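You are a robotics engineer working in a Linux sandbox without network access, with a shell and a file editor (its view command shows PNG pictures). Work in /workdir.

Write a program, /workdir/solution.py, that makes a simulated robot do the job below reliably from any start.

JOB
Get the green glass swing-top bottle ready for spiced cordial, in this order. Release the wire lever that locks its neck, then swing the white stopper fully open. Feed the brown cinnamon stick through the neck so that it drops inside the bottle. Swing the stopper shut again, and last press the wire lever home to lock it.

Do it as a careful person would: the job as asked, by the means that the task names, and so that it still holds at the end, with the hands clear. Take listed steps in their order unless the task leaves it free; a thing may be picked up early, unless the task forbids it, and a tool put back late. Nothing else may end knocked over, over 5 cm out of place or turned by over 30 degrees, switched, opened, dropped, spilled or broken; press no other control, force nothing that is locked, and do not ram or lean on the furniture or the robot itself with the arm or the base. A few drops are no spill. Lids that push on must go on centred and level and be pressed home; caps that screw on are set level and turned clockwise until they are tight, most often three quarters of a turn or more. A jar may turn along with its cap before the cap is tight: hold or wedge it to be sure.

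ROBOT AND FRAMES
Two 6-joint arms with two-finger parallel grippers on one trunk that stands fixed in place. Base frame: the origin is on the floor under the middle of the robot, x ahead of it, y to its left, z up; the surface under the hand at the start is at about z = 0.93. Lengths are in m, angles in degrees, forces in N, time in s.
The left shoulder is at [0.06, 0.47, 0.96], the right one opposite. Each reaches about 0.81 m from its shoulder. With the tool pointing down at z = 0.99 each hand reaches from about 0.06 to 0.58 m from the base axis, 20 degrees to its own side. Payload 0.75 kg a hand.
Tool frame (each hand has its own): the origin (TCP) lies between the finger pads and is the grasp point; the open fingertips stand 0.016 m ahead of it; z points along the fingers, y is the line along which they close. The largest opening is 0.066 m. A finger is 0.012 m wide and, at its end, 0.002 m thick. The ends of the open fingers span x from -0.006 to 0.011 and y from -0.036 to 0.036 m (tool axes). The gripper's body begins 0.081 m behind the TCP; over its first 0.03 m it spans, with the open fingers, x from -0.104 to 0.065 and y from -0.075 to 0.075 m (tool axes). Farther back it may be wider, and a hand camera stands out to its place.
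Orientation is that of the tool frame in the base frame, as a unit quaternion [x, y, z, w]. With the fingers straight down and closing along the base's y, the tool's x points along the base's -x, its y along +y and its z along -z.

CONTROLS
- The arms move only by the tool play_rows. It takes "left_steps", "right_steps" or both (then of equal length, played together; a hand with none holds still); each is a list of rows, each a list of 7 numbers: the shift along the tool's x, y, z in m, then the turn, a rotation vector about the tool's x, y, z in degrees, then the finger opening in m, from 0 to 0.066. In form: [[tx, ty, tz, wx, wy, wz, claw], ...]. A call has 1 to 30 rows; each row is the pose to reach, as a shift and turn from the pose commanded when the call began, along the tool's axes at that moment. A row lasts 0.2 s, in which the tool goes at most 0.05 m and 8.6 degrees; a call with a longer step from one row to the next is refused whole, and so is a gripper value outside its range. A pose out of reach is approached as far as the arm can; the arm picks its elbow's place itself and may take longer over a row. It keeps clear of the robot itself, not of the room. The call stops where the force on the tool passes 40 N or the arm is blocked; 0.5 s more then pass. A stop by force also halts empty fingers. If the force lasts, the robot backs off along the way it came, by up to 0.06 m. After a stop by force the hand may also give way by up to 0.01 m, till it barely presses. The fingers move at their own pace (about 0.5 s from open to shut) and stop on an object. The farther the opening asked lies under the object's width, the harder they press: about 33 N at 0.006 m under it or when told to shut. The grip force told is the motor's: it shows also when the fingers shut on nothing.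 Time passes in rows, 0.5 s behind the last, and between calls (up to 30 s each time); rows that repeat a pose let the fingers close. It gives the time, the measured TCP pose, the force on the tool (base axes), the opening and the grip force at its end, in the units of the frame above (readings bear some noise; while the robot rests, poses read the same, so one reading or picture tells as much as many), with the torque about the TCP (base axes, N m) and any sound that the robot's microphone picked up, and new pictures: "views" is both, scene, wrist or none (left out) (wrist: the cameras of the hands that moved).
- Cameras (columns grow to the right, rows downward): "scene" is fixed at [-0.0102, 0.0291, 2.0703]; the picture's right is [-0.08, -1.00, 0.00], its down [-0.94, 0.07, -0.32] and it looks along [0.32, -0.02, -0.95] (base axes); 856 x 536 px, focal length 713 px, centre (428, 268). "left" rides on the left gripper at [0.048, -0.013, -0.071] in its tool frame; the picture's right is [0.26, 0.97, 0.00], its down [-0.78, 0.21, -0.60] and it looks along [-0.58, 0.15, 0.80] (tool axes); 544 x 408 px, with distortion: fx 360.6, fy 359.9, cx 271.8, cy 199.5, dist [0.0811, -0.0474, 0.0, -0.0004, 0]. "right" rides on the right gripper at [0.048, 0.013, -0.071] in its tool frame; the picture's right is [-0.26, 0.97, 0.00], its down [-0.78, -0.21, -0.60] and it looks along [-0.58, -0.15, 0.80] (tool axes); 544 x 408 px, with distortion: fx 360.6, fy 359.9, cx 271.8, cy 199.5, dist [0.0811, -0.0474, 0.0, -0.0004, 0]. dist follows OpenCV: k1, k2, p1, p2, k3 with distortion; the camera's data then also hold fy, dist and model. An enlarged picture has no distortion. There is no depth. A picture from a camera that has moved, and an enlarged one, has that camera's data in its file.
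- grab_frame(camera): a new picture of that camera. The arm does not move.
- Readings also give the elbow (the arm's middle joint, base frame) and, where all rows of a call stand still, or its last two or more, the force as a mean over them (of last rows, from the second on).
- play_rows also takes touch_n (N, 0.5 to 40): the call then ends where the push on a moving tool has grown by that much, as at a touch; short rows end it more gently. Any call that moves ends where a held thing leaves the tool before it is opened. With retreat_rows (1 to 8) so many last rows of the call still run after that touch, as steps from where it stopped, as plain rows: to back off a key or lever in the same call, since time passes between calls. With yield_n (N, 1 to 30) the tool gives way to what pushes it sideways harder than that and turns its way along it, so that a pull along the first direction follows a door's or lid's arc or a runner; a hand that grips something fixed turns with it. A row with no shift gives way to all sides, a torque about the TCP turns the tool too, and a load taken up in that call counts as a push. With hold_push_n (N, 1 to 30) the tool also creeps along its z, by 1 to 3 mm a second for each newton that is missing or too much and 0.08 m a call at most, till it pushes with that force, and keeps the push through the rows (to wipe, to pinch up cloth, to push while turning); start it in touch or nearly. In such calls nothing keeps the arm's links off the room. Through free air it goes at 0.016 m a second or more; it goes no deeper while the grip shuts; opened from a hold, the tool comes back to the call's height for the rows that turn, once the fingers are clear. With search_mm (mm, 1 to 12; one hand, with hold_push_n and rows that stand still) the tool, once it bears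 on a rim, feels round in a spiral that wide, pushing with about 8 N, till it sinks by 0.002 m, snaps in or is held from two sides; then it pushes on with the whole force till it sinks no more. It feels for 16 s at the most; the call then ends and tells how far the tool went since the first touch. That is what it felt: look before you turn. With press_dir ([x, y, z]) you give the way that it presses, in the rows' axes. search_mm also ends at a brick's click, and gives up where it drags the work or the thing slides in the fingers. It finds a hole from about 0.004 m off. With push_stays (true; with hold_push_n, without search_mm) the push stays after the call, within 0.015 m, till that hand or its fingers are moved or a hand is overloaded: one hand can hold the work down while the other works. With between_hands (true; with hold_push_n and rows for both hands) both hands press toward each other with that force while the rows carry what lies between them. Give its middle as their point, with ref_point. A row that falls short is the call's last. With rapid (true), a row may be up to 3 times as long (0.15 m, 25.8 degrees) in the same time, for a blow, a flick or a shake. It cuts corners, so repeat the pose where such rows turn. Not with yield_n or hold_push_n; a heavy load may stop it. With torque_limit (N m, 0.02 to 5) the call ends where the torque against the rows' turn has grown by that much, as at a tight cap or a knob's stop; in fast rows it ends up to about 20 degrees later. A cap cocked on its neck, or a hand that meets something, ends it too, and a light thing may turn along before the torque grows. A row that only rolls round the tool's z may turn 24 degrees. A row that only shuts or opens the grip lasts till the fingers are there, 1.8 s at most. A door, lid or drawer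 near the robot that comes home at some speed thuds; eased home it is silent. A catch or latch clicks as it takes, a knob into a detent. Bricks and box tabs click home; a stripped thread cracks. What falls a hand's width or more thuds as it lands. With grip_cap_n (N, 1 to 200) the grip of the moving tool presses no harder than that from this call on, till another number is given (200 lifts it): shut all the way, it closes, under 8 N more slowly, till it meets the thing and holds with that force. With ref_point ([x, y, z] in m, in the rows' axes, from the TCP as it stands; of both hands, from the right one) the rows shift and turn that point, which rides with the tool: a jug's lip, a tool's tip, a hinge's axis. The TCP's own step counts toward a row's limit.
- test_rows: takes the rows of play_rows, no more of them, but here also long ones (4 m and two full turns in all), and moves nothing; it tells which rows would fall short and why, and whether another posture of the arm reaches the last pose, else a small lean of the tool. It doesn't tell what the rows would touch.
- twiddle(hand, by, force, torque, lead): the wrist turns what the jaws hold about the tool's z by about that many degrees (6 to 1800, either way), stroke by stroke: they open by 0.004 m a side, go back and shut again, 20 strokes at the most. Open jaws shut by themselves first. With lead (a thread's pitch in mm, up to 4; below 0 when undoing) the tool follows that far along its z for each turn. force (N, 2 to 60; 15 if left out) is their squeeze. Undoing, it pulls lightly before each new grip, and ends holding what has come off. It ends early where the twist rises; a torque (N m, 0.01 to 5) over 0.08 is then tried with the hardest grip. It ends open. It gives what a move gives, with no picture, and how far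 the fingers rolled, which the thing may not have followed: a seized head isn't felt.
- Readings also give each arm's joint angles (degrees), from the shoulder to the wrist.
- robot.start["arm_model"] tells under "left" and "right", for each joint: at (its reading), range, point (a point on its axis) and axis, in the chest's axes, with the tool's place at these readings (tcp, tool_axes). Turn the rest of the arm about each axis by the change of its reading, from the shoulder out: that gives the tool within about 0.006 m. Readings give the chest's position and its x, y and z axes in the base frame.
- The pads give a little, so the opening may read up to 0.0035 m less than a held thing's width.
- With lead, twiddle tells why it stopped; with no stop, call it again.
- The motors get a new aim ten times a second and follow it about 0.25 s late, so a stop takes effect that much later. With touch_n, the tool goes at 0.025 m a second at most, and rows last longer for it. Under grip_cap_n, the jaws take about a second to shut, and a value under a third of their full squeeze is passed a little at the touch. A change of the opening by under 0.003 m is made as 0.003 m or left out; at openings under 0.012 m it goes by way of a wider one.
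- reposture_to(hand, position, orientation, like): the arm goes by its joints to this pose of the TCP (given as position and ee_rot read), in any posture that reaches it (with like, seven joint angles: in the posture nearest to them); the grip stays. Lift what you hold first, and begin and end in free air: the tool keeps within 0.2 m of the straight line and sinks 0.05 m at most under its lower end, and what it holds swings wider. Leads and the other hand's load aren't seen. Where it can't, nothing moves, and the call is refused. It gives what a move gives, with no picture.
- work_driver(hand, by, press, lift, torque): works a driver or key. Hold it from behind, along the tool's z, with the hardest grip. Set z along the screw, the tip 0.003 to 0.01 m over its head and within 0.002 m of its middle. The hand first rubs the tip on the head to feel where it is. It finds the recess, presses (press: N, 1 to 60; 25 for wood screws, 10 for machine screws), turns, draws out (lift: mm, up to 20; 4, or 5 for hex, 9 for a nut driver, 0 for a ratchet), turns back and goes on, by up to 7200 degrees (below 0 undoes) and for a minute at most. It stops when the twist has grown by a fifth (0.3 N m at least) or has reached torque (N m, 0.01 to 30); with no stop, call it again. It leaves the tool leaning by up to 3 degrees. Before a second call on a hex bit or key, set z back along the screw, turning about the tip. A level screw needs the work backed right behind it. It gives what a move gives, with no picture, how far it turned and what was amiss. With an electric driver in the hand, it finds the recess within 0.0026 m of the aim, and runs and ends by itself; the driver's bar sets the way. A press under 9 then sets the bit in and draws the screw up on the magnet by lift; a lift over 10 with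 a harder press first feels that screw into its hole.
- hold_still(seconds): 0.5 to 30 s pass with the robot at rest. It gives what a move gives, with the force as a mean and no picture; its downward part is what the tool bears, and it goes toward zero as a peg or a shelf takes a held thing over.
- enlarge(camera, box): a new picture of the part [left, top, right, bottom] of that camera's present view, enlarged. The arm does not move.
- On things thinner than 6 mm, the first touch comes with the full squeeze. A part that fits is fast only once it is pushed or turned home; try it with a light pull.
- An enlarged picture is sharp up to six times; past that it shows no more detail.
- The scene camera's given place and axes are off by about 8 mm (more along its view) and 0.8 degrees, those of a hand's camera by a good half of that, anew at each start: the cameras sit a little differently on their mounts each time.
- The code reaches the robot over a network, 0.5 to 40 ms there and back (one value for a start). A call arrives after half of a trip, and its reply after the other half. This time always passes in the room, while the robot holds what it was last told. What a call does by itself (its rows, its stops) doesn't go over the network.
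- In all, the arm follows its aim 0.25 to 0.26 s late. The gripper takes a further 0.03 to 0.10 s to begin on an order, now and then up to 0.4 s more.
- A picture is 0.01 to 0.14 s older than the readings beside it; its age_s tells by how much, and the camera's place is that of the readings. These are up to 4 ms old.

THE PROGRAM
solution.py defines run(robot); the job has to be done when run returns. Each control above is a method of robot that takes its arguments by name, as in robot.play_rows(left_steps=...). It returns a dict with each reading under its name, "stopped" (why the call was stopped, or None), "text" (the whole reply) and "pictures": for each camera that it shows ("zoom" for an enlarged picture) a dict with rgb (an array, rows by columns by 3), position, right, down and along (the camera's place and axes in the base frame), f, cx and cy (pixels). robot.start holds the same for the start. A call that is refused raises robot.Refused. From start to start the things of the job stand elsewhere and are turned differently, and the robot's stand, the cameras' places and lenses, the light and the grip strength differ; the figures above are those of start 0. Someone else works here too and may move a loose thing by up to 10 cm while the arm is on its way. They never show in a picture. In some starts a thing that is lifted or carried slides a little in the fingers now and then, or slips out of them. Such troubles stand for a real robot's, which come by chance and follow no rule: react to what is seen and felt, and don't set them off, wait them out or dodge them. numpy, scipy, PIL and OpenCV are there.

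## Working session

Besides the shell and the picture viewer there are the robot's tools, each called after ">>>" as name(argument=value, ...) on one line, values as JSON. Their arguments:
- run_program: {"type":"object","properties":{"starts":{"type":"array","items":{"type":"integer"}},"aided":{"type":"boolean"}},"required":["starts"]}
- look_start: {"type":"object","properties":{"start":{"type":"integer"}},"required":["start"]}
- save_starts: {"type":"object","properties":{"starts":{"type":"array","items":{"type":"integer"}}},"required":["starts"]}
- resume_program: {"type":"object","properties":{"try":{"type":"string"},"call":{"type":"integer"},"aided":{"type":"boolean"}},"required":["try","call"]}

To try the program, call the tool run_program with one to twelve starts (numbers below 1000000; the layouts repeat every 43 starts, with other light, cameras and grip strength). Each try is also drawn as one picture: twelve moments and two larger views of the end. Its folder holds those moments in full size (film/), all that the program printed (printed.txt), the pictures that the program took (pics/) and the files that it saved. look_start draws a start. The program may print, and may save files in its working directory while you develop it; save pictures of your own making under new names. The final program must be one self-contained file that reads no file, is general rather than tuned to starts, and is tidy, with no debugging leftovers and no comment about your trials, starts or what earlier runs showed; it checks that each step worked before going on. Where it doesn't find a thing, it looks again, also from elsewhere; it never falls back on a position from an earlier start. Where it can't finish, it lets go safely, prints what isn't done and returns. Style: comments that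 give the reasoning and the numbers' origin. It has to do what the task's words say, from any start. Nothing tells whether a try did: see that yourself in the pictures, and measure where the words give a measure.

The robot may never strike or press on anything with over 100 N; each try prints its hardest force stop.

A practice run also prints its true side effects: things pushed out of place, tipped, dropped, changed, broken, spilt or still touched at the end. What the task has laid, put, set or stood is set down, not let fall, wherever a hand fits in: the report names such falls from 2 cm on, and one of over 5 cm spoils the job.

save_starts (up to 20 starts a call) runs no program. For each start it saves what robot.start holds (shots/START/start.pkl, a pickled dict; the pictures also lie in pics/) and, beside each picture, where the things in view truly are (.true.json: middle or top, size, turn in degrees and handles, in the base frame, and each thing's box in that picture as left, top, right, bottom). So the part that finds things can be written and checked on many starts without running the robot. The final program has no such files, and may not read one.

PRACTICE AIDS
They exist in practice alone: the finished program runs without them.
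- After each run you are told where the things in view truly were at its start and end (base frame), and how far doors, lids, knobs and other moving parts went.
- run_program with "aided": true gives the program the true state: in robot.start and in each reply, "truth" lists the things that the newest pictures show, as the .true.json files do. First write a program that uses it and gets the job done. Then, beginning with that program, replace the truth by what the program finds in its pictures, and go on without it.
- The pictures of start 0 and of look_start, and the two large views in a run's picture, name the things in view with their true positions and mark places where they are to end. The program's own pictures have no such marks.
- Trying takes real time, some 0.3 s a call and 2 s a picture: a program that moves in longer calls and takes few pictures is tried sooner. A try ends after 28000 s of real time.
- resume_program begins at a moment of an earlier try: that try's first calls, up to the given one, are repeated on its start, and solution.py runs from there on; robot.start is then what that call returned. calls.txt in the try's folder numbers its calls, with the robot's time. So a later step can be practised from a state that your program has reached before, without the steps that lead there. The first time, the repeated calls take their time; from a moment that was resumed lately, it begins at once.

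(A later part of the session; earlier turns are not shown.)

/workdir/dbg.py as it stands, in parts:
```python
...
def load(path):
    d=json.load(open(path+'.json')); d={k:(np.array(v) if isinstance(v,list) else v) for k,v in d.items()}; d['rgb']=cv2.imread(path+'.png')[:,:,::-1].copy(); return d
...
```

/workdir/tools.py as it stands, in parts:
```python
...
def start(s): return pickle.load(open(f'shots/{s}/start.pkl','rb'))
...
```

View /workdir/tmp/a.png

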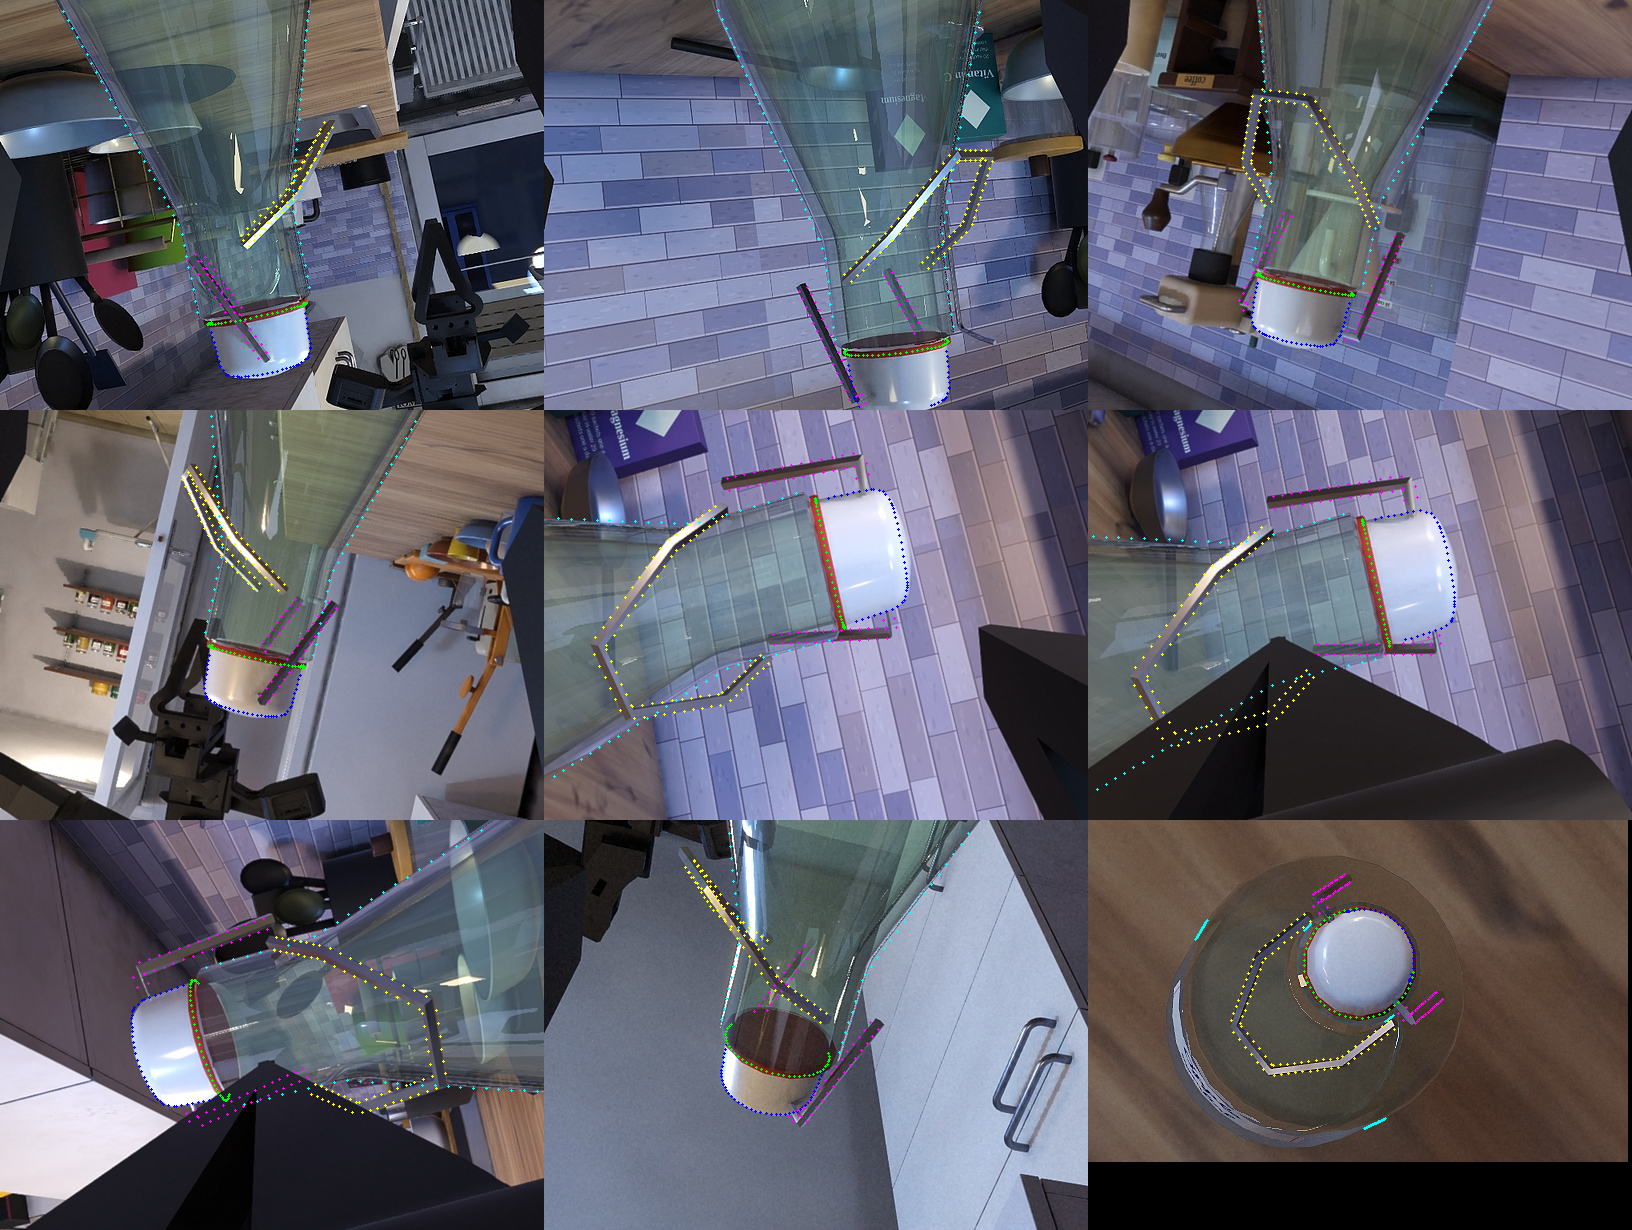

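```bash
cd /workdir; ls; wc -l *.py; cat core.py
```

```text
__pycache__
bundle.py
core.py
dbg.py
fing.py
fing2.py
lib.py
pics
runs
shots
solution.py
start0
t1.py
tmp
tools.py
   45 bundle.py
  538 core.py
   58 dbg.py
   31 fing.py
   44 fing2.py
  102 lib.py
   25 solution.py
   18 t1.py
   13 tools.py
  874 total
import cv2
import numpy as np
from scipy.ndimage import map_coordinates
from scipy.optimize import least_squares
from scipy.spatial.transform import Rotation

MM = 0.001
UP = np.array([0.0, 0.0, 1.0])
COUNTER_Z = 0.93
FULL_GAP = 0.066
RING_Z = COUNTER_Z + 0.2065
RING_R, RING_TUBE = 12.3 * MM, 0.8 * MM
CAP_R, CAP_H = 11.3 * MM, 13.0 * MM
NECK_R = 13.5 * MM
LEVER_WIRE = np.array([[0, 15.5, -17.3], [14.4, 15.3, -26.2], [27.6, 6.7, -40.9],
                       [27.6, -6.7, -40.9], [14.4, -15.3, -26.2], [0, -15.5, -17.3]]) * MM
BAIL_WIRE = np.array([[-12.1, 16.9, -17.2], [0, 17.1, 9.2], [0, -17.1, 9.2], [-12.1, -16.9, -17.2]]) * MM
LEVER_HINGE = np.array([0, 0, -17.0]) * MM
STOPPER_HINGE = np.array([-17.0, 0, -2.5]) * MM
LEVER_OPEN, STOPPER_OPEN = 60.0, 130.0


class Trouble(Exception):
    """A step that could not be done."""


def unit(v):
    v = np.asarray(v, float)
    return v / np.linalg.norm(v, axis=-1, keepdims=True)


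def wrap(angle):
    return (angle + 180.0) % 360.0 - 180.0


def turn(axis, angle):
    return Rotation.from_rotvec(np.asarray(axis, float) * angle, degrees=True).as_matrix()


def heading(v):
    return float(np.degrees(np.arctan2(v[1], v[0])))


def level(azimuth):
    return np.array([np.cos(np.radians(azimuth)), np.sin(np.radians(azimuth)), 0.0])


def tool_axes(azimuth, pitch, roll=0.0):
    """Fingers toward azimuth, pitched down by pitch; at roll 0 they close level, camera underneath."""
    z = level(azimuth) * np.cos(np.radians(pitch)) - UP * np.sin(np.radians(pitch))
    y = level(azimuth + 90)
    return np.column_stack([np.cross(y, z), y, z]) @ turn(UP, roll)


def swung(points, hinge, angle):
    """Points of the lever or the stopper (bottle axes) once it has opened by angle."""
    return (np.asarray(points) - hinge) @ turn([0, -1, 0], angle).T + hinge


class View:
    """A picture with its camera: axes holds right, down and along as columns."""

    def __init__(self, pic, position=None, axes=None):
        self.rgb = pic["rgb"]
        self.position = np.asarray(pic["position"], float) if position is None else position
        self.axes = np.column_stack([pic["right"], pic["down"], pic["along"]]) if axes is None else axes
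        self.f = np.array([pic["f"], pic.get("fy", pic["f"])])
        self.centre = np.array([pic["cx"], pic["cy"]])
        self.dist = pic.get("dist")
        self.size = np.array(self.rgb.shape[1::-1])

    def pixel(self, d):
        xy = d[..., :2] / np.maximum(d[..., 2:], 1e-3)
        if self.dist is not None:
            r2 = np.minimum((xy ** 2).sum(-1, keepdims=True), 1.5)
            xy = xy * (1 + r2 * (self.dist[0] + r2 * self.dist[1]))
        return self.centre + self.f * xy

    def project(self, points):
        return self.pixel((np.asarray(points) - self.position) @ self.axes)

    def ray(self, uv):
        xy = (np.asarray(uv, float) - self.centre) / self.f
        return np.concatenate([xy, np.ones_like(xy[..., :1])], -1) @ self.axes.T

    def on_level(self, uv, z):
        d = self.ray(uv)
        return self.position + d * ((z - self.position[2]) / d[..., 2:])

    def depth(self, point):
        return float((point - self.position) @ self.axes[:, 2])

    def scale(self, point):
        """Pixels a metre at that point."""
        return self.f[0] / max(self.depth(point), 0.02)

    def inside(self, uv, margin=0):
        return np.all((uv >= margin) & (uv <= self.size - 1 - margin), -1)

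    def smooth(self, sigma):
        return cv2.GaussianBlur(self.rgb.astype(np.float32), (0, 0), sigma)


def sample(image, uv):
    if image.ndim == 3:
        return np.stack([sample(image[..., k], uv) for k in range(image.shape[2])], -1)
    return map_coordinates(image, [uv[..., 1], uv[..., 0]], order=1, mode="nearest")


def across(t):
    t = unit(t)
    return np.stack([t[..., 1], -t[..., 0]], -1)


def redness(rgb):
    return (rgb[..., 0] - np.maximum(rgb[..., 1], rgb[..., 2])) / (rgb[..., 0] + 15)


# ---------------------------------------------------------------- fingers

FINGER_OUTLINE = np.array([[12.5, 13.6, -10.0], [7.9, 0.4, 16.0], [-2.2, 0.0, 15.1], [-11.4, 2.6, -10.0]]) * MM
TIP = np.array([2.8, 0.0, 16.0]) * MM


def nominal_mount(name):
    side = 1 if name == "right" else -1
    along = unit([-0.5765, -0.153 * side, 0.8025])
    right = np.array([-0.2565 * side, 0.9665, 0.0])
    right = unit(right - along * (right @ along))
    return np.array([0.048, 0.0125 * side, -0.071]), np.column_stack([right, np.cross(along, right), along])


def fit_mount(pic, name, gap):
    view = View(pic)
    place, axes = nominal_mount(name)
    points, runs = [], []
    for side in (-1, 1):
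        corners = (FINGER_OUTLINE + [0, gap / 2, 0]) * [1, side, 1]
        for a, b, t in zip(corners, corners[1:], (np.linspace(0, .92, 14), np.linspace(.2, .8, 7), np.linspace(.08, 1, 14))):
            points.append(a + (b - a) * t[:, None])
            runs.append(np.tile(unit(a - b) * side * MM, (len(t), 1)))
    points, runs = np.vstack(points), np.vstack(runs)

    def pixels(x, pts=points):
        return view.pixel((pts - place - x[:3] * MM) @ axes @ turn(x[3:], 1))

    x = np.zeros(6)
    out = across(pixels(x, points + runs) - pixels(x))
    steps = np.arange(-16.0, 16.1)
    shifts = np.stack(np.meshgrid(steps, steps, steps[::2]), -1).reshape(-1, 3) @ axes.T
    uv = view.pixel((points[::2] - place - shifts[:, None] * MM) @ axes)
    light = np.log(view.smooth(1.5).max(2) + 10)
    step = sample(light, uv + 3 * out[::2]) - sample(light, uv - 3 * out[::2])
    x[:3] = shifts[np.clip(step, -0.5, 0.5).mean(1).argmax()]
    light = view.smooth(0.8).max(2)
    for reach in (7, 4, 2.5):
        offs = np.arange(-reach, reach + 0.01, 0.25)
        line = pixels(x)[:, None] + out[:, None] * offs[:, None]
        rise = sample(light, line + out[:, None]) - sample(light, line - out[:, None])
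        edge, weight = line[np.arange(len(line)), rise.argmax(1)], np.clip(rise.max(1) / 15, 0, 1)
        fit = least_squares(lambda x: np.r_[weight * ((pixels(x) - edge) * out).sum(1), x[3:] / 0.5],
                            x, loss="soft_l1", f_scale=0.7)
        x = fit.x
    share = np.mean((np.abs(fit.fun[:-3]) < 1.2) & (weight > 0.5))
    return place + x[:3] * MM, axes @ turn(x[3:], 1), share


# ---------------------------------------------------------------- gasket

def circle(centre, normal, radius, count):
    a = unit(np.cross(normal, [0.8, 0.6, 0.0] if abs(normal[2]) > 0.5 else UP))
    t = np.linspace(0, 2 * np.pi, count, endpoint=False)[:, None]
    return centre + radius * (np.cos(t) * a + np.sin(t) * np.cross(normal, a))


def ring_shows(view, points, centre, normal, seated):
    """Which points of the gasket lie neither behind the cap nor, when seated, behind the neck."""
    path = (points - centre)[:, None] + unit(view.position - points)[:, None] * np.arange(2, 26, 2)[:, None] * MM
    height = path @ normal
    radius = np.linalg.norm(path - height[..., None] * normal, axis=-1)
    hidden = (radius < CAP_R) & (height > -0.5 * MM) & (height < CAP_H)
    if seated:
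        hidden |= (radius < CAP_R) & (height < 0)
    return ~hidden.any(1)


def spot_ring(view, centre, normal, seated, reach, stretches, count):
    """Slide the gasket's expected picture over the redness; gives the best few (score, centre)."""
    shrink = min(1.0, 1500.0 / view.scale(centre))
    red = cv2.resize(np.clip(redness(view.smooth(0.7)), 0.2, 0.55), None, fx=shrink, fy=shrink, interpolation=cv2.INTER_AREA)
    red = cv2.GaussianBlur(red, (0, 0), 0.8)
    at = (np.stack(np.indices(red.shape)[::-1], -1) + 0.5) / shrink - 0.5
    half, scores = 40, []
    for stretch in stretches:
        c = view.position + (centre - view.position) * stretch
        points = circle(c, normal, RING_R, 120)
        points = points[ring_shows(view, points, c, normal, seated)]
        uv = np.round((view.project(points) - view.project(c)) * shrink + half).astype(int).clip(0, 2 * half)
        line = np.zeros((2 * half + 1,) * 2, np.float32)
        line[uv[:, 1], uv[:, 0]] = 1
        gap = cv2.distanceTransform((line == 0).astype(np.uint8), cv2.DIST_L2, 3)
        beside = ((gap > 3) & (gap < 5.5)).astype(np.float32)
        scores.append(cv2.filter2D(red, -1, line / line.sum() - beside / beside.sum(), borderType=cv2.BORDER_REPLICATE))
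    score, stretch = np.max(scores, 0), np.array(stretches)[np.argmax(scores, 0)]
    score[np.linalg.norm(at - view.project(centre), axis=-1) > reach * view.scale(centre)] = -1
    found = []
    for _ in range(count):
        k = np.unravel_index(score.argmax(), score.shape)
        if score[k] < max([0.03] + [0.5 * s for s, _ in found]):
            break
        found.append((float(score[k]), view.position + view.ray(at[k]) * view.depth(centre) * stretch[k]))
        score[np.linalg.norm(at - at[k], axis=-1) < 4 * MM * view.scale(centre)] = -1
    return found


# ---------------------------------------------------------------- wires

def wire_points(corners, spacing=1.5 * MM):
    points, runs = [], []
    for a, b in zip(corners, corners[1:]):
        count = int(np.linalg.norm(b - a) / spacing)
        points.append(a + (b - a) * ((np.arange(count) + 0.5) / count)[:, None])
        runs.append(np.tile(unit(b - a) * MM, (count, 1)))
    return np.vstack(points), np.vstack(runs)


def wire_score(view, colour, corners, origin, axes):
    """How much a wire along these corners (bottle axes) stands out from both its sides."""
    points, runs = wire_points(corners)
    world = origin + points @ axes.T
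    uv = view.project(world)
    side = across(view.project(world + runs @ axes.T) - uv) * view.scale(origin) * MM
    on = sample(colour, uv)
    left = np.abs(on - sample(colour, uv + 1.8 * side)).sum(-1)
    right = np.abs(on - sample(colour, uv - 1.8 * side)).sum(-1)
    return float(np.mean(np.minimum(np.minimum(left, right), 0.6) * view.inside(uv)))


def log_colour(view, point):
    return np.log(view.smooth(max(0.8, 0.35 * MM * view.scale(point))) + 15)


def upright(normal):
    """The least turn that takes straight up to this direction."""
    return Rotation.align_vectors([normal], [UP])[0].as_matrix()


def fit_facing(view, origin, normal, azimuths, lever=0.0):
    colour = log_colour(view, origin)
    scores = []
    for azimuth in azimuths:
        axes = upright(normal) @ turn(UP, azimuth)
        scores.append(wire_score(view, colour, swung(LEVER_WIRE, LEVER_HINGE, lever), origin, axes)
                      + 0.7 * wire_score(view, colour, BAIL_WIRE, origin, axes))
    return np.array(scores)


# ---------------------------------------------------------------- whole bottle

CAP_PROFILE = np.array([[11.8, 1.0], [11.2, 10.5], [10.2, 12.6], [8.0, 13.5]]) * MM
GLASS_PROFILE = np.array([[14.0, -2.0], [14.0, -24.0], [34.0, -90.0], [34.0, -150.0]]) * MM
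WIRE_HALF = 1.1 * MM


class Bottle:
    """The bottle's pose (origin at the seated gasket, x toward the lever) and its two hinge angles."""

    def __init__(self, origin, axes, lever=0.0, stopper=0.0, match=None):
        self.origin, self.axes, self.lever, self.stopper, self.match = origin, axes, lever, stopper, match

    def at(self, point):
        return self.origin + np.asarray(point) @ self.axes.T

    @property
    def facing(self):
        return heading(self.axes[:, 0])

    @property
    def gasket(self):
        return self.at(swung(np.zeros(3), STOPPER_HINGE, self.stopper)), self.axes @ turn([0, -1, 0], self.stopper) @ UP


def cap_outline(eye):
    """The cap's silhouette seen from eye (stopper's axes), less the part that borders on the gasket."""
    points = np.vstack([circle(UP * z, UP, r, 60) for r, z in CAP_PROFILE])
    sight = unit(UP * CAP_H / 2 - eye)
    flat = unit(points - eye) @ circle(np.zeros(3), sight, 1.0, 4)[:2].T
    hull = points[cv2.convexHull(flat.astype(np.float32), returnPoints=False)[:, 0]]
    hull = np.vstack([hull, hull[:1]])
    along = np.r_[0, np.cumsum(np.linalg.norm(np.diff(hull, axis=0), axis=1))]
    t = np.arange(0, along[-1], 1.2 * MM)
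    points = np.stack([np.interp(t, along, hull[:, k]) for k in range(3)], 1)
    runs = unit(np.roll(points, -1, 0) - np.roll(points, 1, 0)) * MM
    keep = points[:, 2] > 2 * MM
    return points[keep], runs[keep]


def glass_outline(eye):
    """The two sides of neck, shoulder and body, as far as they have a silhouette from eye."""
    points, runs = [np.zeros((0, 3))], [np.zeros((0, 3))]
    for (r0, z0), (r1, z1) in zip(GLASS_PROFILE, GLASS_PROFILE[1:]):
        cosine = (r0 + (r1 - r0) * (eye[2] - z0) / (z1 - z0)) / np.hypot(eye[0], eye[1])
        for side in (-1, 1) if abs(cosine) < 0.9 else ():
            out = level(heading(eye) + side * np.degrees(np.arccos(cosine)))
            p, d = wire_points(np.array([out * r0 + UP * z0, out * r1 + UP * z1]), 2.5 * MM)
            points.append(p)
            runs.append(d)
    return np.vstack(points), np.vstack(runs)


def behind_cap(points, eye):
    path = points[:, None] + unit(eye - points)[:, None] * np.arange(0, 70, 2)[:, None] * MM
    return ((np.hypot(path[..., 0], path[..., 1]) < CAP_R + MM) & (path[..., 2] > -MM) & (path[..., 2] < CAP_H)).any(1)


def outlines(view, bottle):
    """What should show of the bottle: name -> (points, their runs), in the bottle's axes, as it stands."""
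    eye = (view.position - bottle.origin) @ bottle.axes
    to_stopper = lambda p: swung(p, STOPPER_HINGE, -bottle.stopper)
    from_stopper = lambda p, d: (swung(p, STOPPER_HINGE, bottle.stopper), swung(d, 0, bottle.stopper))
    parts = {"cap": from_stopper(*cap_outline(to_stopper(eye))), "glass": glass_outline(eye)}
    for name, corners in (("lever", swung(LEVER_WIRE, LEVER_HINGE, bottle.lever)),
                          ("bail", swung(BAIL_WIRE, STOPPER_HINGE, bottle.stopper))):
        points, runs = wire_points(corners, 2 * MM)
        side = np.cross(runs, unit(points - eye))
        keep = np.linalg.norm(side, axis=1) > 0.3 * MM
        side = unit(side[keep]) * WIRE_HALF
        parts[name] = np.vstack([points[keep] + side, points[keep] - side]), np.vstack([runs[keep]] * 2)
    for name in ("glass", "lever", "bail"):
        keep = ~behind_cap(to_stopper(parts[name][0]), to_stopper(eye))
        parts[name] = parts[name][0][keep], parts[name][1][keep]
    ring = circle(np.zeros(3), UP, RING_R, 60)
    ring = ring[ring_shows(view, bottle.at(swung(ring, STOPPER_HINGE, bottle.stopper)), *bottle.gasket, bottle.stopper < 20)]
    parts["ring"] = from_stopper(ring, unit(np.cross(UP, ring)) * MM)
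    for name, (points, runs) in parts.items():
        keep = view.inside(view.project(bottle.at(points)), 3)
        parts[name] = points[keep], runs[keep]
    return parts


def edge_field(view, sigma):
    """Per pixel the colour gradient's tensor (xx, xy, yy), scaled so that any clear edge counts near 1."""
    colour = np.log(view.smooth(0.7) + 20)
    gx, gy = cv2.Sobel(colour, -1, 1, 0, scale=0.125), cv2.Sobel(colour, -1, 0, 1, scale=0.125)
    field = np.stack([(gx * gx).sum(2), (gx * gy).sum(2), (gy * gy).sum(2)], -1)
    strength = np.sqrt(field[..., 0] + field[..., 2])
    field *= (1 / ((strength + 1e-6) * (strength + 0.08)))[..., None]
    return cv2.GaussianBlur(field, (0, 0), sigma)


def look_up(image, uv):
    uv = uv.astype(np.float32)
    return cv2.remap(image, uv[..., 0], uv[..., 1], cv2.INTER_LINEAR, borderMode=cv2.BORDER_CONSTANT)


PART_WEIGHT = {"ring": 1.5, "cap": 1.5, "lever": 1.0, "bail": 1.0, "glass": 0.7}


def refine(view, bottle, spread):
    """Cross-entropy search for the pose whose outlines lie best on the picture's edges."""
    rng = np.random.default_rng(0)
    px = view.scale(bottle.origin) * MM
    pivot = np.array([0, 0, -10.0]) * MM
    sight = unit(bottle.origin - view.position)
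    shift_axes = np.vstack([circle(np.zeros(3), sight, 1.0, 4)[:2], sight]) * MM
    spread = np.array(spread, float)
    first = bottle
    red = np.clip((redness(view.smooth(0.7)) - 0.2) / 0.3, 0, 1)

    def poses(x):
        axes = Rotation.from_rotvec(x[:, 3:6], degrees=True).as_matrix() @ first.axes
        origin = first.at(pivot) + x[:, :3] @ shift_axes - axes @ pivot
        return origin, axes, first.lever + x[:, 6], first.stopper + x[:, 7]

    mean, cover = np.zeros(8), np.diag(spread ** 2)
    for blur, rounds in ((0.9, 5), (0.45, 5), (0.2, 7)):
        sigma = max(blur * px, 0.6)
        field = edge_field(view, sigma)
        band = cv2.GaussianBlur(red, (0, 0), max(sigma, 0.4 * px))
        band -= cv2.GaussianBlur(red, (0, 0), 3 * px)
        parts = outlines(view, bottle)
        normals = {name: across(view.project(bottle.at(p + d)) - view.project(bottle.at(p))) for name, (p, d) in parts.items()}

        def matches(x):
            origin, axes, lever, stopper = poses(x)
            out = {}
            for name, (points, _) in parts.items():
                if len(points) == 0:
                    continue
                hinge, angle = {"lever": (LEVER_HINGE, lever - bottle.lever), "glass": (np.zeros(3), 0 * lever)}.get(
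                    name, (STOPPER_HINGE, stopper - bottle.stopper))
                swing = axes @ Rotation.from_rotvec(np.outer(angle, [0, -1, 0]), degrees=True).as_matrix()
                uv = view.project((origin + axes @ hinge)[:, None] + (points - hinge) @ swing.transpose(0, 2, 1))
                if name == "ring":
                    out[name] = look_up(band, uv)
                else:
                    t, (nx, ny) = look_up(field, uv), normals[name].T
                    out[name] = (t[..., 0] - t[..., 2]) * (nx * nx - ny * ny) + 4 * t[..., 1] * nx * ny
            return out

        for _ in range(rounds):
            x = mean + rng.standard_normal((300, 8)) @ np.linalg.cholesky(cover + np.diag((0.02 * spread) ** 2 + 1e-12)).T
            score = sum(PART_WEIGHT[name] * m.sum(1) for name, m in matches(x).items())
            score = score - 0.5 * ((x / (spread + 1e-5)) ** 2).sum(1)
            best = x[np.argsort(-score)[:30]]
            cover = 0.35 * cover + 0.65 * (best - mean).T @ (best - mean) / len(best)
            mean = best.mean(0)
        bottle = Bottle(*(v[0] for v in poses(mean[None])))
    found = matches(mean[None])
    bottle.match = {name: float(m.mean()) for name, m in found.items()}
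    bottle.score = sum(PART_WEIGHT[name] * m.sum() for name, m in found.items()) / sum(PART_WEIGHT[name] * m.size for name, m in found.items())
    return bottle


def fit_bottle(view, guess, reach, lean=4.0, lever=1.0, stopper=0.5):
    centre, normal = guess.gasket
    stretch = min(0.6 * reach / view.depth(centre), 0.15)
    starts = [c for _, c in spot_ring(view, centre, normal, guess.stopper < 20, reach, np.linspace(1 - stretch, 1 + stretch, 5), 3)]
    if reach < 0.012:
        starts.append(centre)
    spread = [1.5, 1.5, min(0.4 * reach / MM, 6), lean, lean, max(lean, 3), lever, stopper]
    fits = [refine(view, Bottle(guess.origin + c - centre, guess.axes, guess.lever, guess.stopper), spread) for c in starts]
    return max(fits, key=lambda b: b.score, default=None)


# ---------------------------------------------------------------- arms

class Hand:
    def __init__(self, robot, name):
        self.robot, self.name = robot, name
        self.read(robot.start)
        self.aim_p, self.aim_R, self.aim_gap = self.p.copy(), self.R.copy(), FULL_GAP
        self.home = (self.p.copy(), self.R.copy())
        self.sag = np.zeros(3)
        self.droop = np.eye(3)
        self.lens = robot.start["pictures"][name]
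        self.cam_place, self.cam_axes = nominal_mount(name)
        model = robot.start["arm_model"][name]
        chest = np.array(robot.start["chest position"])
        self.shoulder, elbow, wrist = (chest + model["point"][k] for k in (1, 3, 5))
        self.upper, self.fore = elbow - self.shoulder, wrist - elbow
        self.tool_length = np.linalg.norm(chest + model["tcp"] - wrist)
        self.at, self.limits = np.array(model["at"]), np.array(model["range"])

    def read(self, reply):
        self.reply = reply
        self.p = np.array(reply[self.name + "_position"])
        self.R = Rotation.from_quat(reply[self.name + "_ee_rot"]).as_matrix()
        self.gap = reply[self.name + "_finger_gap"]
        self.force = np.array(reply[self.name + "_wrist_force"])
        self.joints = np.array(reply[self.name + "_joint angles"])

    def postures(self, p, R):
        """Both elbow-up joint sets for a pose (wrist flipped or not); none if it is out of reach."""
        a, b = np.linalg.norm(self.upper), np.linalg.norm(self.fore)
        w = p - R[:, 2] * self.tool_length - self.shoulder
        d = np.linalg.norm(w)
        if d > a + b - 0.008:
            return []
        rise = lambda v: np.degrees(np.arctan2(v[2], v[0]))
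        slope = np.degrees(np.arcsin(w[2] / d))
        upper = slope + np.degrees(np.arccos((a * a + d * d - b * b) / (2 * a * d)))
        fore = slope - np.degrees(np.arccos((b * b + d * d - a * a) / (2 * b * d)))
        wrist = (turn(UP, heading(w)) @ turn([0, -1, 0], fore)).T @ R @ np.array([[0, 0, -1], [0, 1, 0], [1, 0, 0]])
        twist, bend, roll = np.degrees([np.arctan2(wrist[1, 0], -wrist[2, 0]), np.arccos(np.clip(wrist[0, 0], -1, 1)),
                                        np.arctan2(wrist[0, 1], wrist[0, 2])])
        side = 1 if self.name == "right" else -1
        lift = self.at[1] + rise(self.upper) - upper
        elbow = self.at[3] + upper - fore - rise(self.upper) + rise(self.fore)
        return [np.array([side * heading(w), lift, 0, elbow, wrap(side * twist + flip), sign * bend, wrap(side * roll + flip)])
                for flip, sign in ((0, 1), (180, -1))]

    def play(self, poses, **options):
        for first in range(0, len(poses), 30):
            part = poses[first:first + 30]
            rows = [[float(v) for v in (*self.aim_R.T @ (p - self.aim_p),
                                        *Rotation.from_matrix(self.aim_R.T @ R).as_rotvec(degrees=True), gap)]
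                    for p, R, gap in part]
            self.read(self.robot.play_rows(**{self.name + "_steps": rows}, **options))
            self.aim_p, self.aim_R, self.aim_gap = part[-1]
            if self.reply["stopped"]:
                print("STOP", self.reply["stopped"])
                self.aim_p, self.aim_R = self.p + self.sag, self.R.copy()
                break
        return self.reply["stopped"]

    def follow(self, waypoints, gap=None, step=0.035, swing=7.5, rest=1, **options):
        gap = self.aim_gap if gap is None else gap
        poses, p0, R0 = [], self.aim_p, self.aim_R
        for p, R in waypoints:
            p = np.asarray(p, float) + self.sag
            rotvec = Rotation.from_matrix(R0.T @ R).as_rotvec(degrees=True)
            count = int(np.ceil(max(np.linalg.norm(p - p0) / step, np.linalg.norm(rotvec) / swing, 1e-6)))
            poses += [(p0 + (p - p0) * t, R0 @ turn(rotvec, t), gap) for t in np.arange(1, count + 1) / count]
            p0, R0 = p, R
        return self.play(poses + poses[-1:] * rest, **options)

    def move(self, p=None, R=None, **options):
        return self.follow([(self.aim_p - self.sag if p is None else p, self.aim_R if R is None else R)], **options)

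    def settle(self, p, R=None, within=1.2 * MM, **options):
        stopped = self.move(p, R, **options)
        for _ in range(4):
            miss = p - self.p
            if stopped or np.linalg.norm(miss) < within:
                break
            self.sag = np.clip(self.sag + 0.9 * miss, -0.02, 0.02)
            stopped = self.move(p)
            print("   settle", miss * 1000, (p - self.p) * 1000)
        return stopped

    def set_gap(self, gap, **options):
        return self.move(gap=gap, rest=3, **options)

    def calibrate(self, pic):
        place, axes, share = fit_mount(pic, self.name, FULL_GAP)
        if share > 0.75:
            self.cam_place, self.cam_axes = place, axes
        return share

    def view_of(self, pic):
        R = self.droop @ self.R
        return View(pic, self.p + R @ self.cam_place, R @ self.cam_axes)

    def look(self, point, half):
        return self.view_of(enlarge(self.robot, self.name, self.view_of(self.lens), point, half))

    def pose_for(self, point, R, on=TIP):
        return point - self.droop @ R @ on


def enlarge(robot, camera, view, point, half):
    reach = np.minimum(half * view.scale(point) * view.size / view.size[1], view.size / 2)
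    middle = np.clip(view.project(point), reach, view.size - reach)
    box = [int(round(v)) for v in (*(middle - reach), *(middle + reach))]
    reply = robot.enlarge(camera=camera, box=box)
    robot.last_truth = reply.get("truth")
    return reply["pictures"]["zoom"]
```

```bash
cd /workdir; cat dbg.py; echo ------; cat solution.py; echo ------; cat tools.py; echo -----; cat t1.py
```

```text
from core import *
import core
from tools import *
np.set_printoptions(precision=4, suppress=True, linewidth=160)
def load(path):
    d=json.load(open(path+'.json')); d={k:(np.array(v) if isinstance(v,list) else v) for k,v in d.items()}; d['rgb']=cv2.imread(path+'.png')[:,:,::-1].copy(); return d
def dots(im,uv,col=(0,255,0)):
    for p in np.reshape(uv,(-1,2)):
        if np.all(np.abs(p)<5000): cv2.circle(im,tuple(np.round(p).astype(int)),1,col,-1)
def overlay(view,c,axes,lever=0,stop=0):
    im=view.rgb[:,:,::-1].copy()
    W=lambda P:view.project(c+P@axes.T)
    dots(im,W(swung(circle(np.zeros(3),UP,RING_R,24),STOPPER_HINGE,stop)))
    dots(im,W(wire_points(swung(LEVER_WIRE,LEVER_HINGE,lever),0.003)[0]),(0,255,255))
    dots(im,W(wire_points(swung(BAIL_WIRE,STOPPER_HINGE,stop),0.003)[0]),(255,0,255))
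    return im
def things(t):
    if isinstance(t,dict): t=t.get('things',t)
    return {x['name']:x for x in t} if t else {}
def tr(t):
    T=things(t);o=''
    for k,n in (('apple bottle wire lever','lever'),('apple bottle stopper','stopper')):
        if k in T: o+=f" {n}={T[k]['now']}"
    for k in ('apple bottle','cinnamon stick'):
        if k in T: o+=f" {k[-6:]} {T[k]['centre']} yaw {T[k]['yaw']} tilt {T[k]['tilt']}"
    return o
def st(h):
    snd=[l for l in h.reply['text'].split('\n') if 'sound' in l or 'heard' in l or 'click' in l]
    return f"{h.name} t={h.reply['time']} p={h.p} e={((h.p-h.aim_p)*1000).round(1)} f={h.force} gap={h.gap} q={h.joints} {snd}"
CNT=[0]
def save(im,name):
    CNT[0]+=1;cv2.imwrite(f'v{CNT[0]:02d}_{name}.png',im)
def see(h,c,psi,lever=0,half=0.045,stop=0):
    v=h.look(c-UP*0.012,half);ax=turn(UP,psi)
    r=fit_ring(v,c+ax@swung(np.zeros(3),STOPPER_HINGE,stop),ax@turn([0,-1,0],stop)@UP,seated=stop==0,lean=6 if stop==0 else 20)
    if r is None: print('no ring');save(v.rgb[:,:,::-1],h.name);return c,UP
    c2,n,cover,sc=r
    if stop:
        im=v.rgb[:,:,::-1].copy();dots(im,v.project(circle(c2,n,RING_R,24)));save(im,h.name);print(c2,n);return c2,n
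    az=psi+np.arange(-20,21.);S=fit_facing(v,c2,n,az,lever)
    print(h.name,'sees',c2,'d',((c2-c)*1000).round(1),'tilt',np.degrees(n[:2]).round(1),round(cover,2),round(sc,2),'psi',az[S.argmax()],tr(h.robot.last_truth))
    save(overlay(v,c2,upright(n)@turn(UP,az[S.argmax()]),lever),h.name)
    return c2,n
def scene(robot,c,half=0.06):
    v=View(enlarge(robot,'scene',View(robot.start['pictures']['scene']) if 'scene' in robot.start['pictures'] else robot.sc,c,half));save(cv2.resize(v.rgb[:,:,::-1],(544,340)),'scene');print('scene',tr(robot.last_truth));return v
def show(run,cols=4,first=0,last=None,scale=0.75):
    import glob
    f=sorted(glob.glob(f'runs/{run}*/v*.png'))[first:last];ims=[]
    for x in f:
        im=cv2.resize(cv2.imread(x),None,fx=scale,fy=scale,interpolation=cv2.INTER_AREA);cv2.putText(im,x.split('/')[-1][:-4],(4,16),0,0.55,(0,255,255),2);ims.append(im)
    sheet(ims,cols,'tmp/a.png')

def draw(view,b):
    im=view.rgb[:,:,::-1].copy()
    for (k,(p,d)),col in zip(outlines(view,b).items(),((255,0,0),(255,255,0),(0,255,255),(255,0,255),(0,255,0))):
        for u in view.project(b.at(p)): cv2.circle(im,tuple(np.round(u).astype(int)),1,col,-1)
    return im
def bs(b): return f"{b.origin} tilt {np.degrees(b.axes[:2,2]).round(1)} psi {b.facing:.1f} lev {b.lever:.1f} stop {b.stopper:.1f} S {b.score:.2f} "+' '.join(f'{k[0]}{v:.2f}' for k,v in (b.match or {}).items())
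------
import sys
sys.path.insert(0,'/workdir')
from dbg import *
def run(robot):
    T=things(robot.start['truth']);b=T['apple bottle'];c=np.array([*b['centre'][:2],RING_Z]);psi=wrap(b['yaw']-90)
    L,R=Hand(robot,'left'),Hand(robot,'right')
    for h in (L,R): print(h.calibrate(h.lens),h.cam_place)
    A=tool_axes(-85,0);cl=c
    for d in (0.11,0.06,0.035):
        L.settle(cl-UP*0.07-A[:,2]*d,A);print(st(L))
        cl,n=see(L,cl,psi);L.droop=upright(n).T@L.droop
        cl,n=see(L,cl,psi)
    L.settle(L.pose_for(cl-UP*0.07,A,[0.0028,0,0.004]),step=0.01);print(st(L));see(L,cl,psi)
    L.set_gap(0.0);print(st(L));see(L,cl,psi);scene(robot,c)
    ax=turn(UP,psi);A=tool_axes(psi-90,0,90);cr=c
    low=TIP-[0,0.033,0]
    for y in (0.09,0.035):
        R.settle(R.pose_for(cr+ax@[0.0285,y,-0.047],A,low),A);print(st(R))
        cr,n=see(R,cr,psi);R.droop=upright(n).T@R.droop
        cr,n=see(R,cr,psi)
    R.settle(R.pose_for(cr+ax@[0.0285,-0.004,-0.047],A,low),step=0.01);print(st(R));see(R,cr,psi);scene(robot,c)
    for x,z in ((0.029,-0.041),(0.031,-0.035),(0.033,-0.028),(0.035,-0.018),(0.035,-0.008)):
        R.move(R.pose_for(cr+ax@[x,-0.004,z],A,low),step=0.003);print(z,st(R));print(st(L) if L.read(R.reply) else L.force);see(R,cr,psi)
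    R.move(R.pose_for(cr+ax@[0.04,0.04,-0.016],A,low),step=0.01);see(R,cr,psi,60);scene(robot,c)
    print(R.reply['text'])
------
import json,pickle,numpy as np,cv2
import functools
@functools.lru_cache(None)
def truth(s):
    return {x['name']:x for x in json.load(open(f'shots/{s}/pics/000_scene.true.json'))['things']}
def start(s): return pickle.load(open(f'shots/{s}/start.pkl','rb'))
def sheet(ims,cols,path):
    h=max(i.shape[0] for i in ims); w=max(i.shape[1] for i in ims)
    rows=(len(ims)+cols-1)//cols
    o=np.zeros((rows*h,cols*w,3),np.uint8)
    for k,i in enumerate(ims):
        r,c=divmod(k,cols); o[r*h:r*h+i.shape[0],c*w:c*w+i.shape[1]]=i
    cv2.imwrite(path,o)
-----
from dbg import *
import time,glob
L=[(f'runs/005_start0/pics/{k}_zoom',0) for k in ('002','004','007','009')]
L+=[(f[:-4],31) for f in sorted(glob.glob('runs/006_start31/pics/*zoom.png'))[4:10:2]]
L+=[(sorted(glob.glob('runs/008_start16/pics/*zoom.png'))[0][:-4],16)]
L+=[(f'runs/007_start{s}/pics/001_zoom',s) for s in (1,4,17,39)]
if __name__=='__main__':
  ims=[];out=[]
  for p,s in L:
    v=View(load(p));t=truth(s)['apple bottle'];c0=np.array([*t['centre'][:2],RING_Z]);t0=time.time()
    far=v.depth(c0)>0.5
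    b=fit_bottle(v,Bottle(c0,turn(UP,t['yaw']-90)),0.035,lean=0.5 if far else 4)
    if b is None: print(p,'none');continue
    print(s,((b.origin-c0)*1000).round(1),bs(b)[24:],wrap(t['yaw']-90),round(time.time()-t0,2));out.append((v,b))
    im=draw(v,b)
    if far: u=v.project(b.origin).astype(int);im=im[max(0,u[1]-200):u[1]+200,u[0]-270:u[0]+270]
    ims.append(im)
  sheet(ims[:9],3,'tmp/a.png');pickle.dump(out,open('tmp/fits.pkl','wb'))
```

```bash
cd /workdir; cat runs/008_start16/calls.txt | head -20; ls runs/008_start16 | head -40; python3 - <<'E'
import pickle
s=pickle.load(open('shots/16/start.pkl','rb'))
print(s.keys()); print(s['text'][:1500])
E
```

```text
1 4.3 s play_rows
2 5.2 s play_rows
3 5.3 s enlarge
4 5.4 s enlarge
5 7.2 s play_rows
6 8.1 s play_rows
7 8.2 s enlarge
8 8.2 s enlarge
9 9.2 s play_rows
10 10.1 s play_rows
11 11.0 s play_rows
12 11.9 s play_rows
13 12.9 s play_rows
14 12.9 s enlarge
15 13.1 s enlarge
16 16.6 s play_rows
17 17.4 s play_rows
18 18.1 s play_rows
19 19.0 s play_rows
20 20.0 s play_rows
calls.txt
film
film.png
pics
printed.txt
solution.py
v01_left.png
v02_left.png
v03_left.png
v04_left.png
v05_left.png
v06_left.png
v07_left.png
v08_left.png
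v09_scene.png
v10_right.png
v11_right.png
v12_right.png
v13_right.png
v14_right.png
v15_scene.png
v16_right.png
v17_right.png
v18_right.png
v19_right.png
v20_right.png
v21_right.png
v22_scene.png
dict_keys(['stopped', 'text', 'time', 'left_position', 'left_ee_rot', 'left_wrist_force', 'left_ft_torque', 'left_finger_gap', 'left_finger_force', 'left_joint angles', 'left_elbow', 'right_position', 'right_ee_rot', 'right_wrist_force', 'right_ft_torque', 'right_finger_gap', 'right_finger_force', 'right_joint angles', 'right_elbow', 'chest position', 'chest axes', 'pictures', 'arm_model'])
time: 0.0
left_position: [0.3006, 0.4704, 1.1583]
left_ee_rot: [0.002, 1.0, 0.001, -0.003]
left_wrist_force: [-0.3, 0.5, -0.4]
left_ft_torque: [0.0, 0.0, 0.0]
left_finger_gap: 0.066
left_finger_force: 0.1
left_joint angles: [0.0, -19.3, 0.0, 90.7, -0.1, 108.8, -0.2]
left_elbow: [0.0169, 0.4699, 1.2629]
right_position: [0.3003, -0.4707, 1.1584]
right_ee_rot: [0.002, 1.0, -0.001, -0.003]
right_wrist_force: [0.8, -0.4, -0.1]
right_ft_torque: [0.01, -0.02, 0.02]
right_finger_gap: 0.066
right_finger_force: 0.1
right_joint angles: [0.0, -19.3, 0.0, 90.8, -0.1, 108.9, 0.1]
right_elbow: [0.017, -0.47, 1.263]
chest position: [-0.0001, -0.0001, 0.9598]
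chest axes: [[1.0, 0.0, 0.0], [0.0, 1.0, 0.0], [0.0, 0.0, 1.0]]
```

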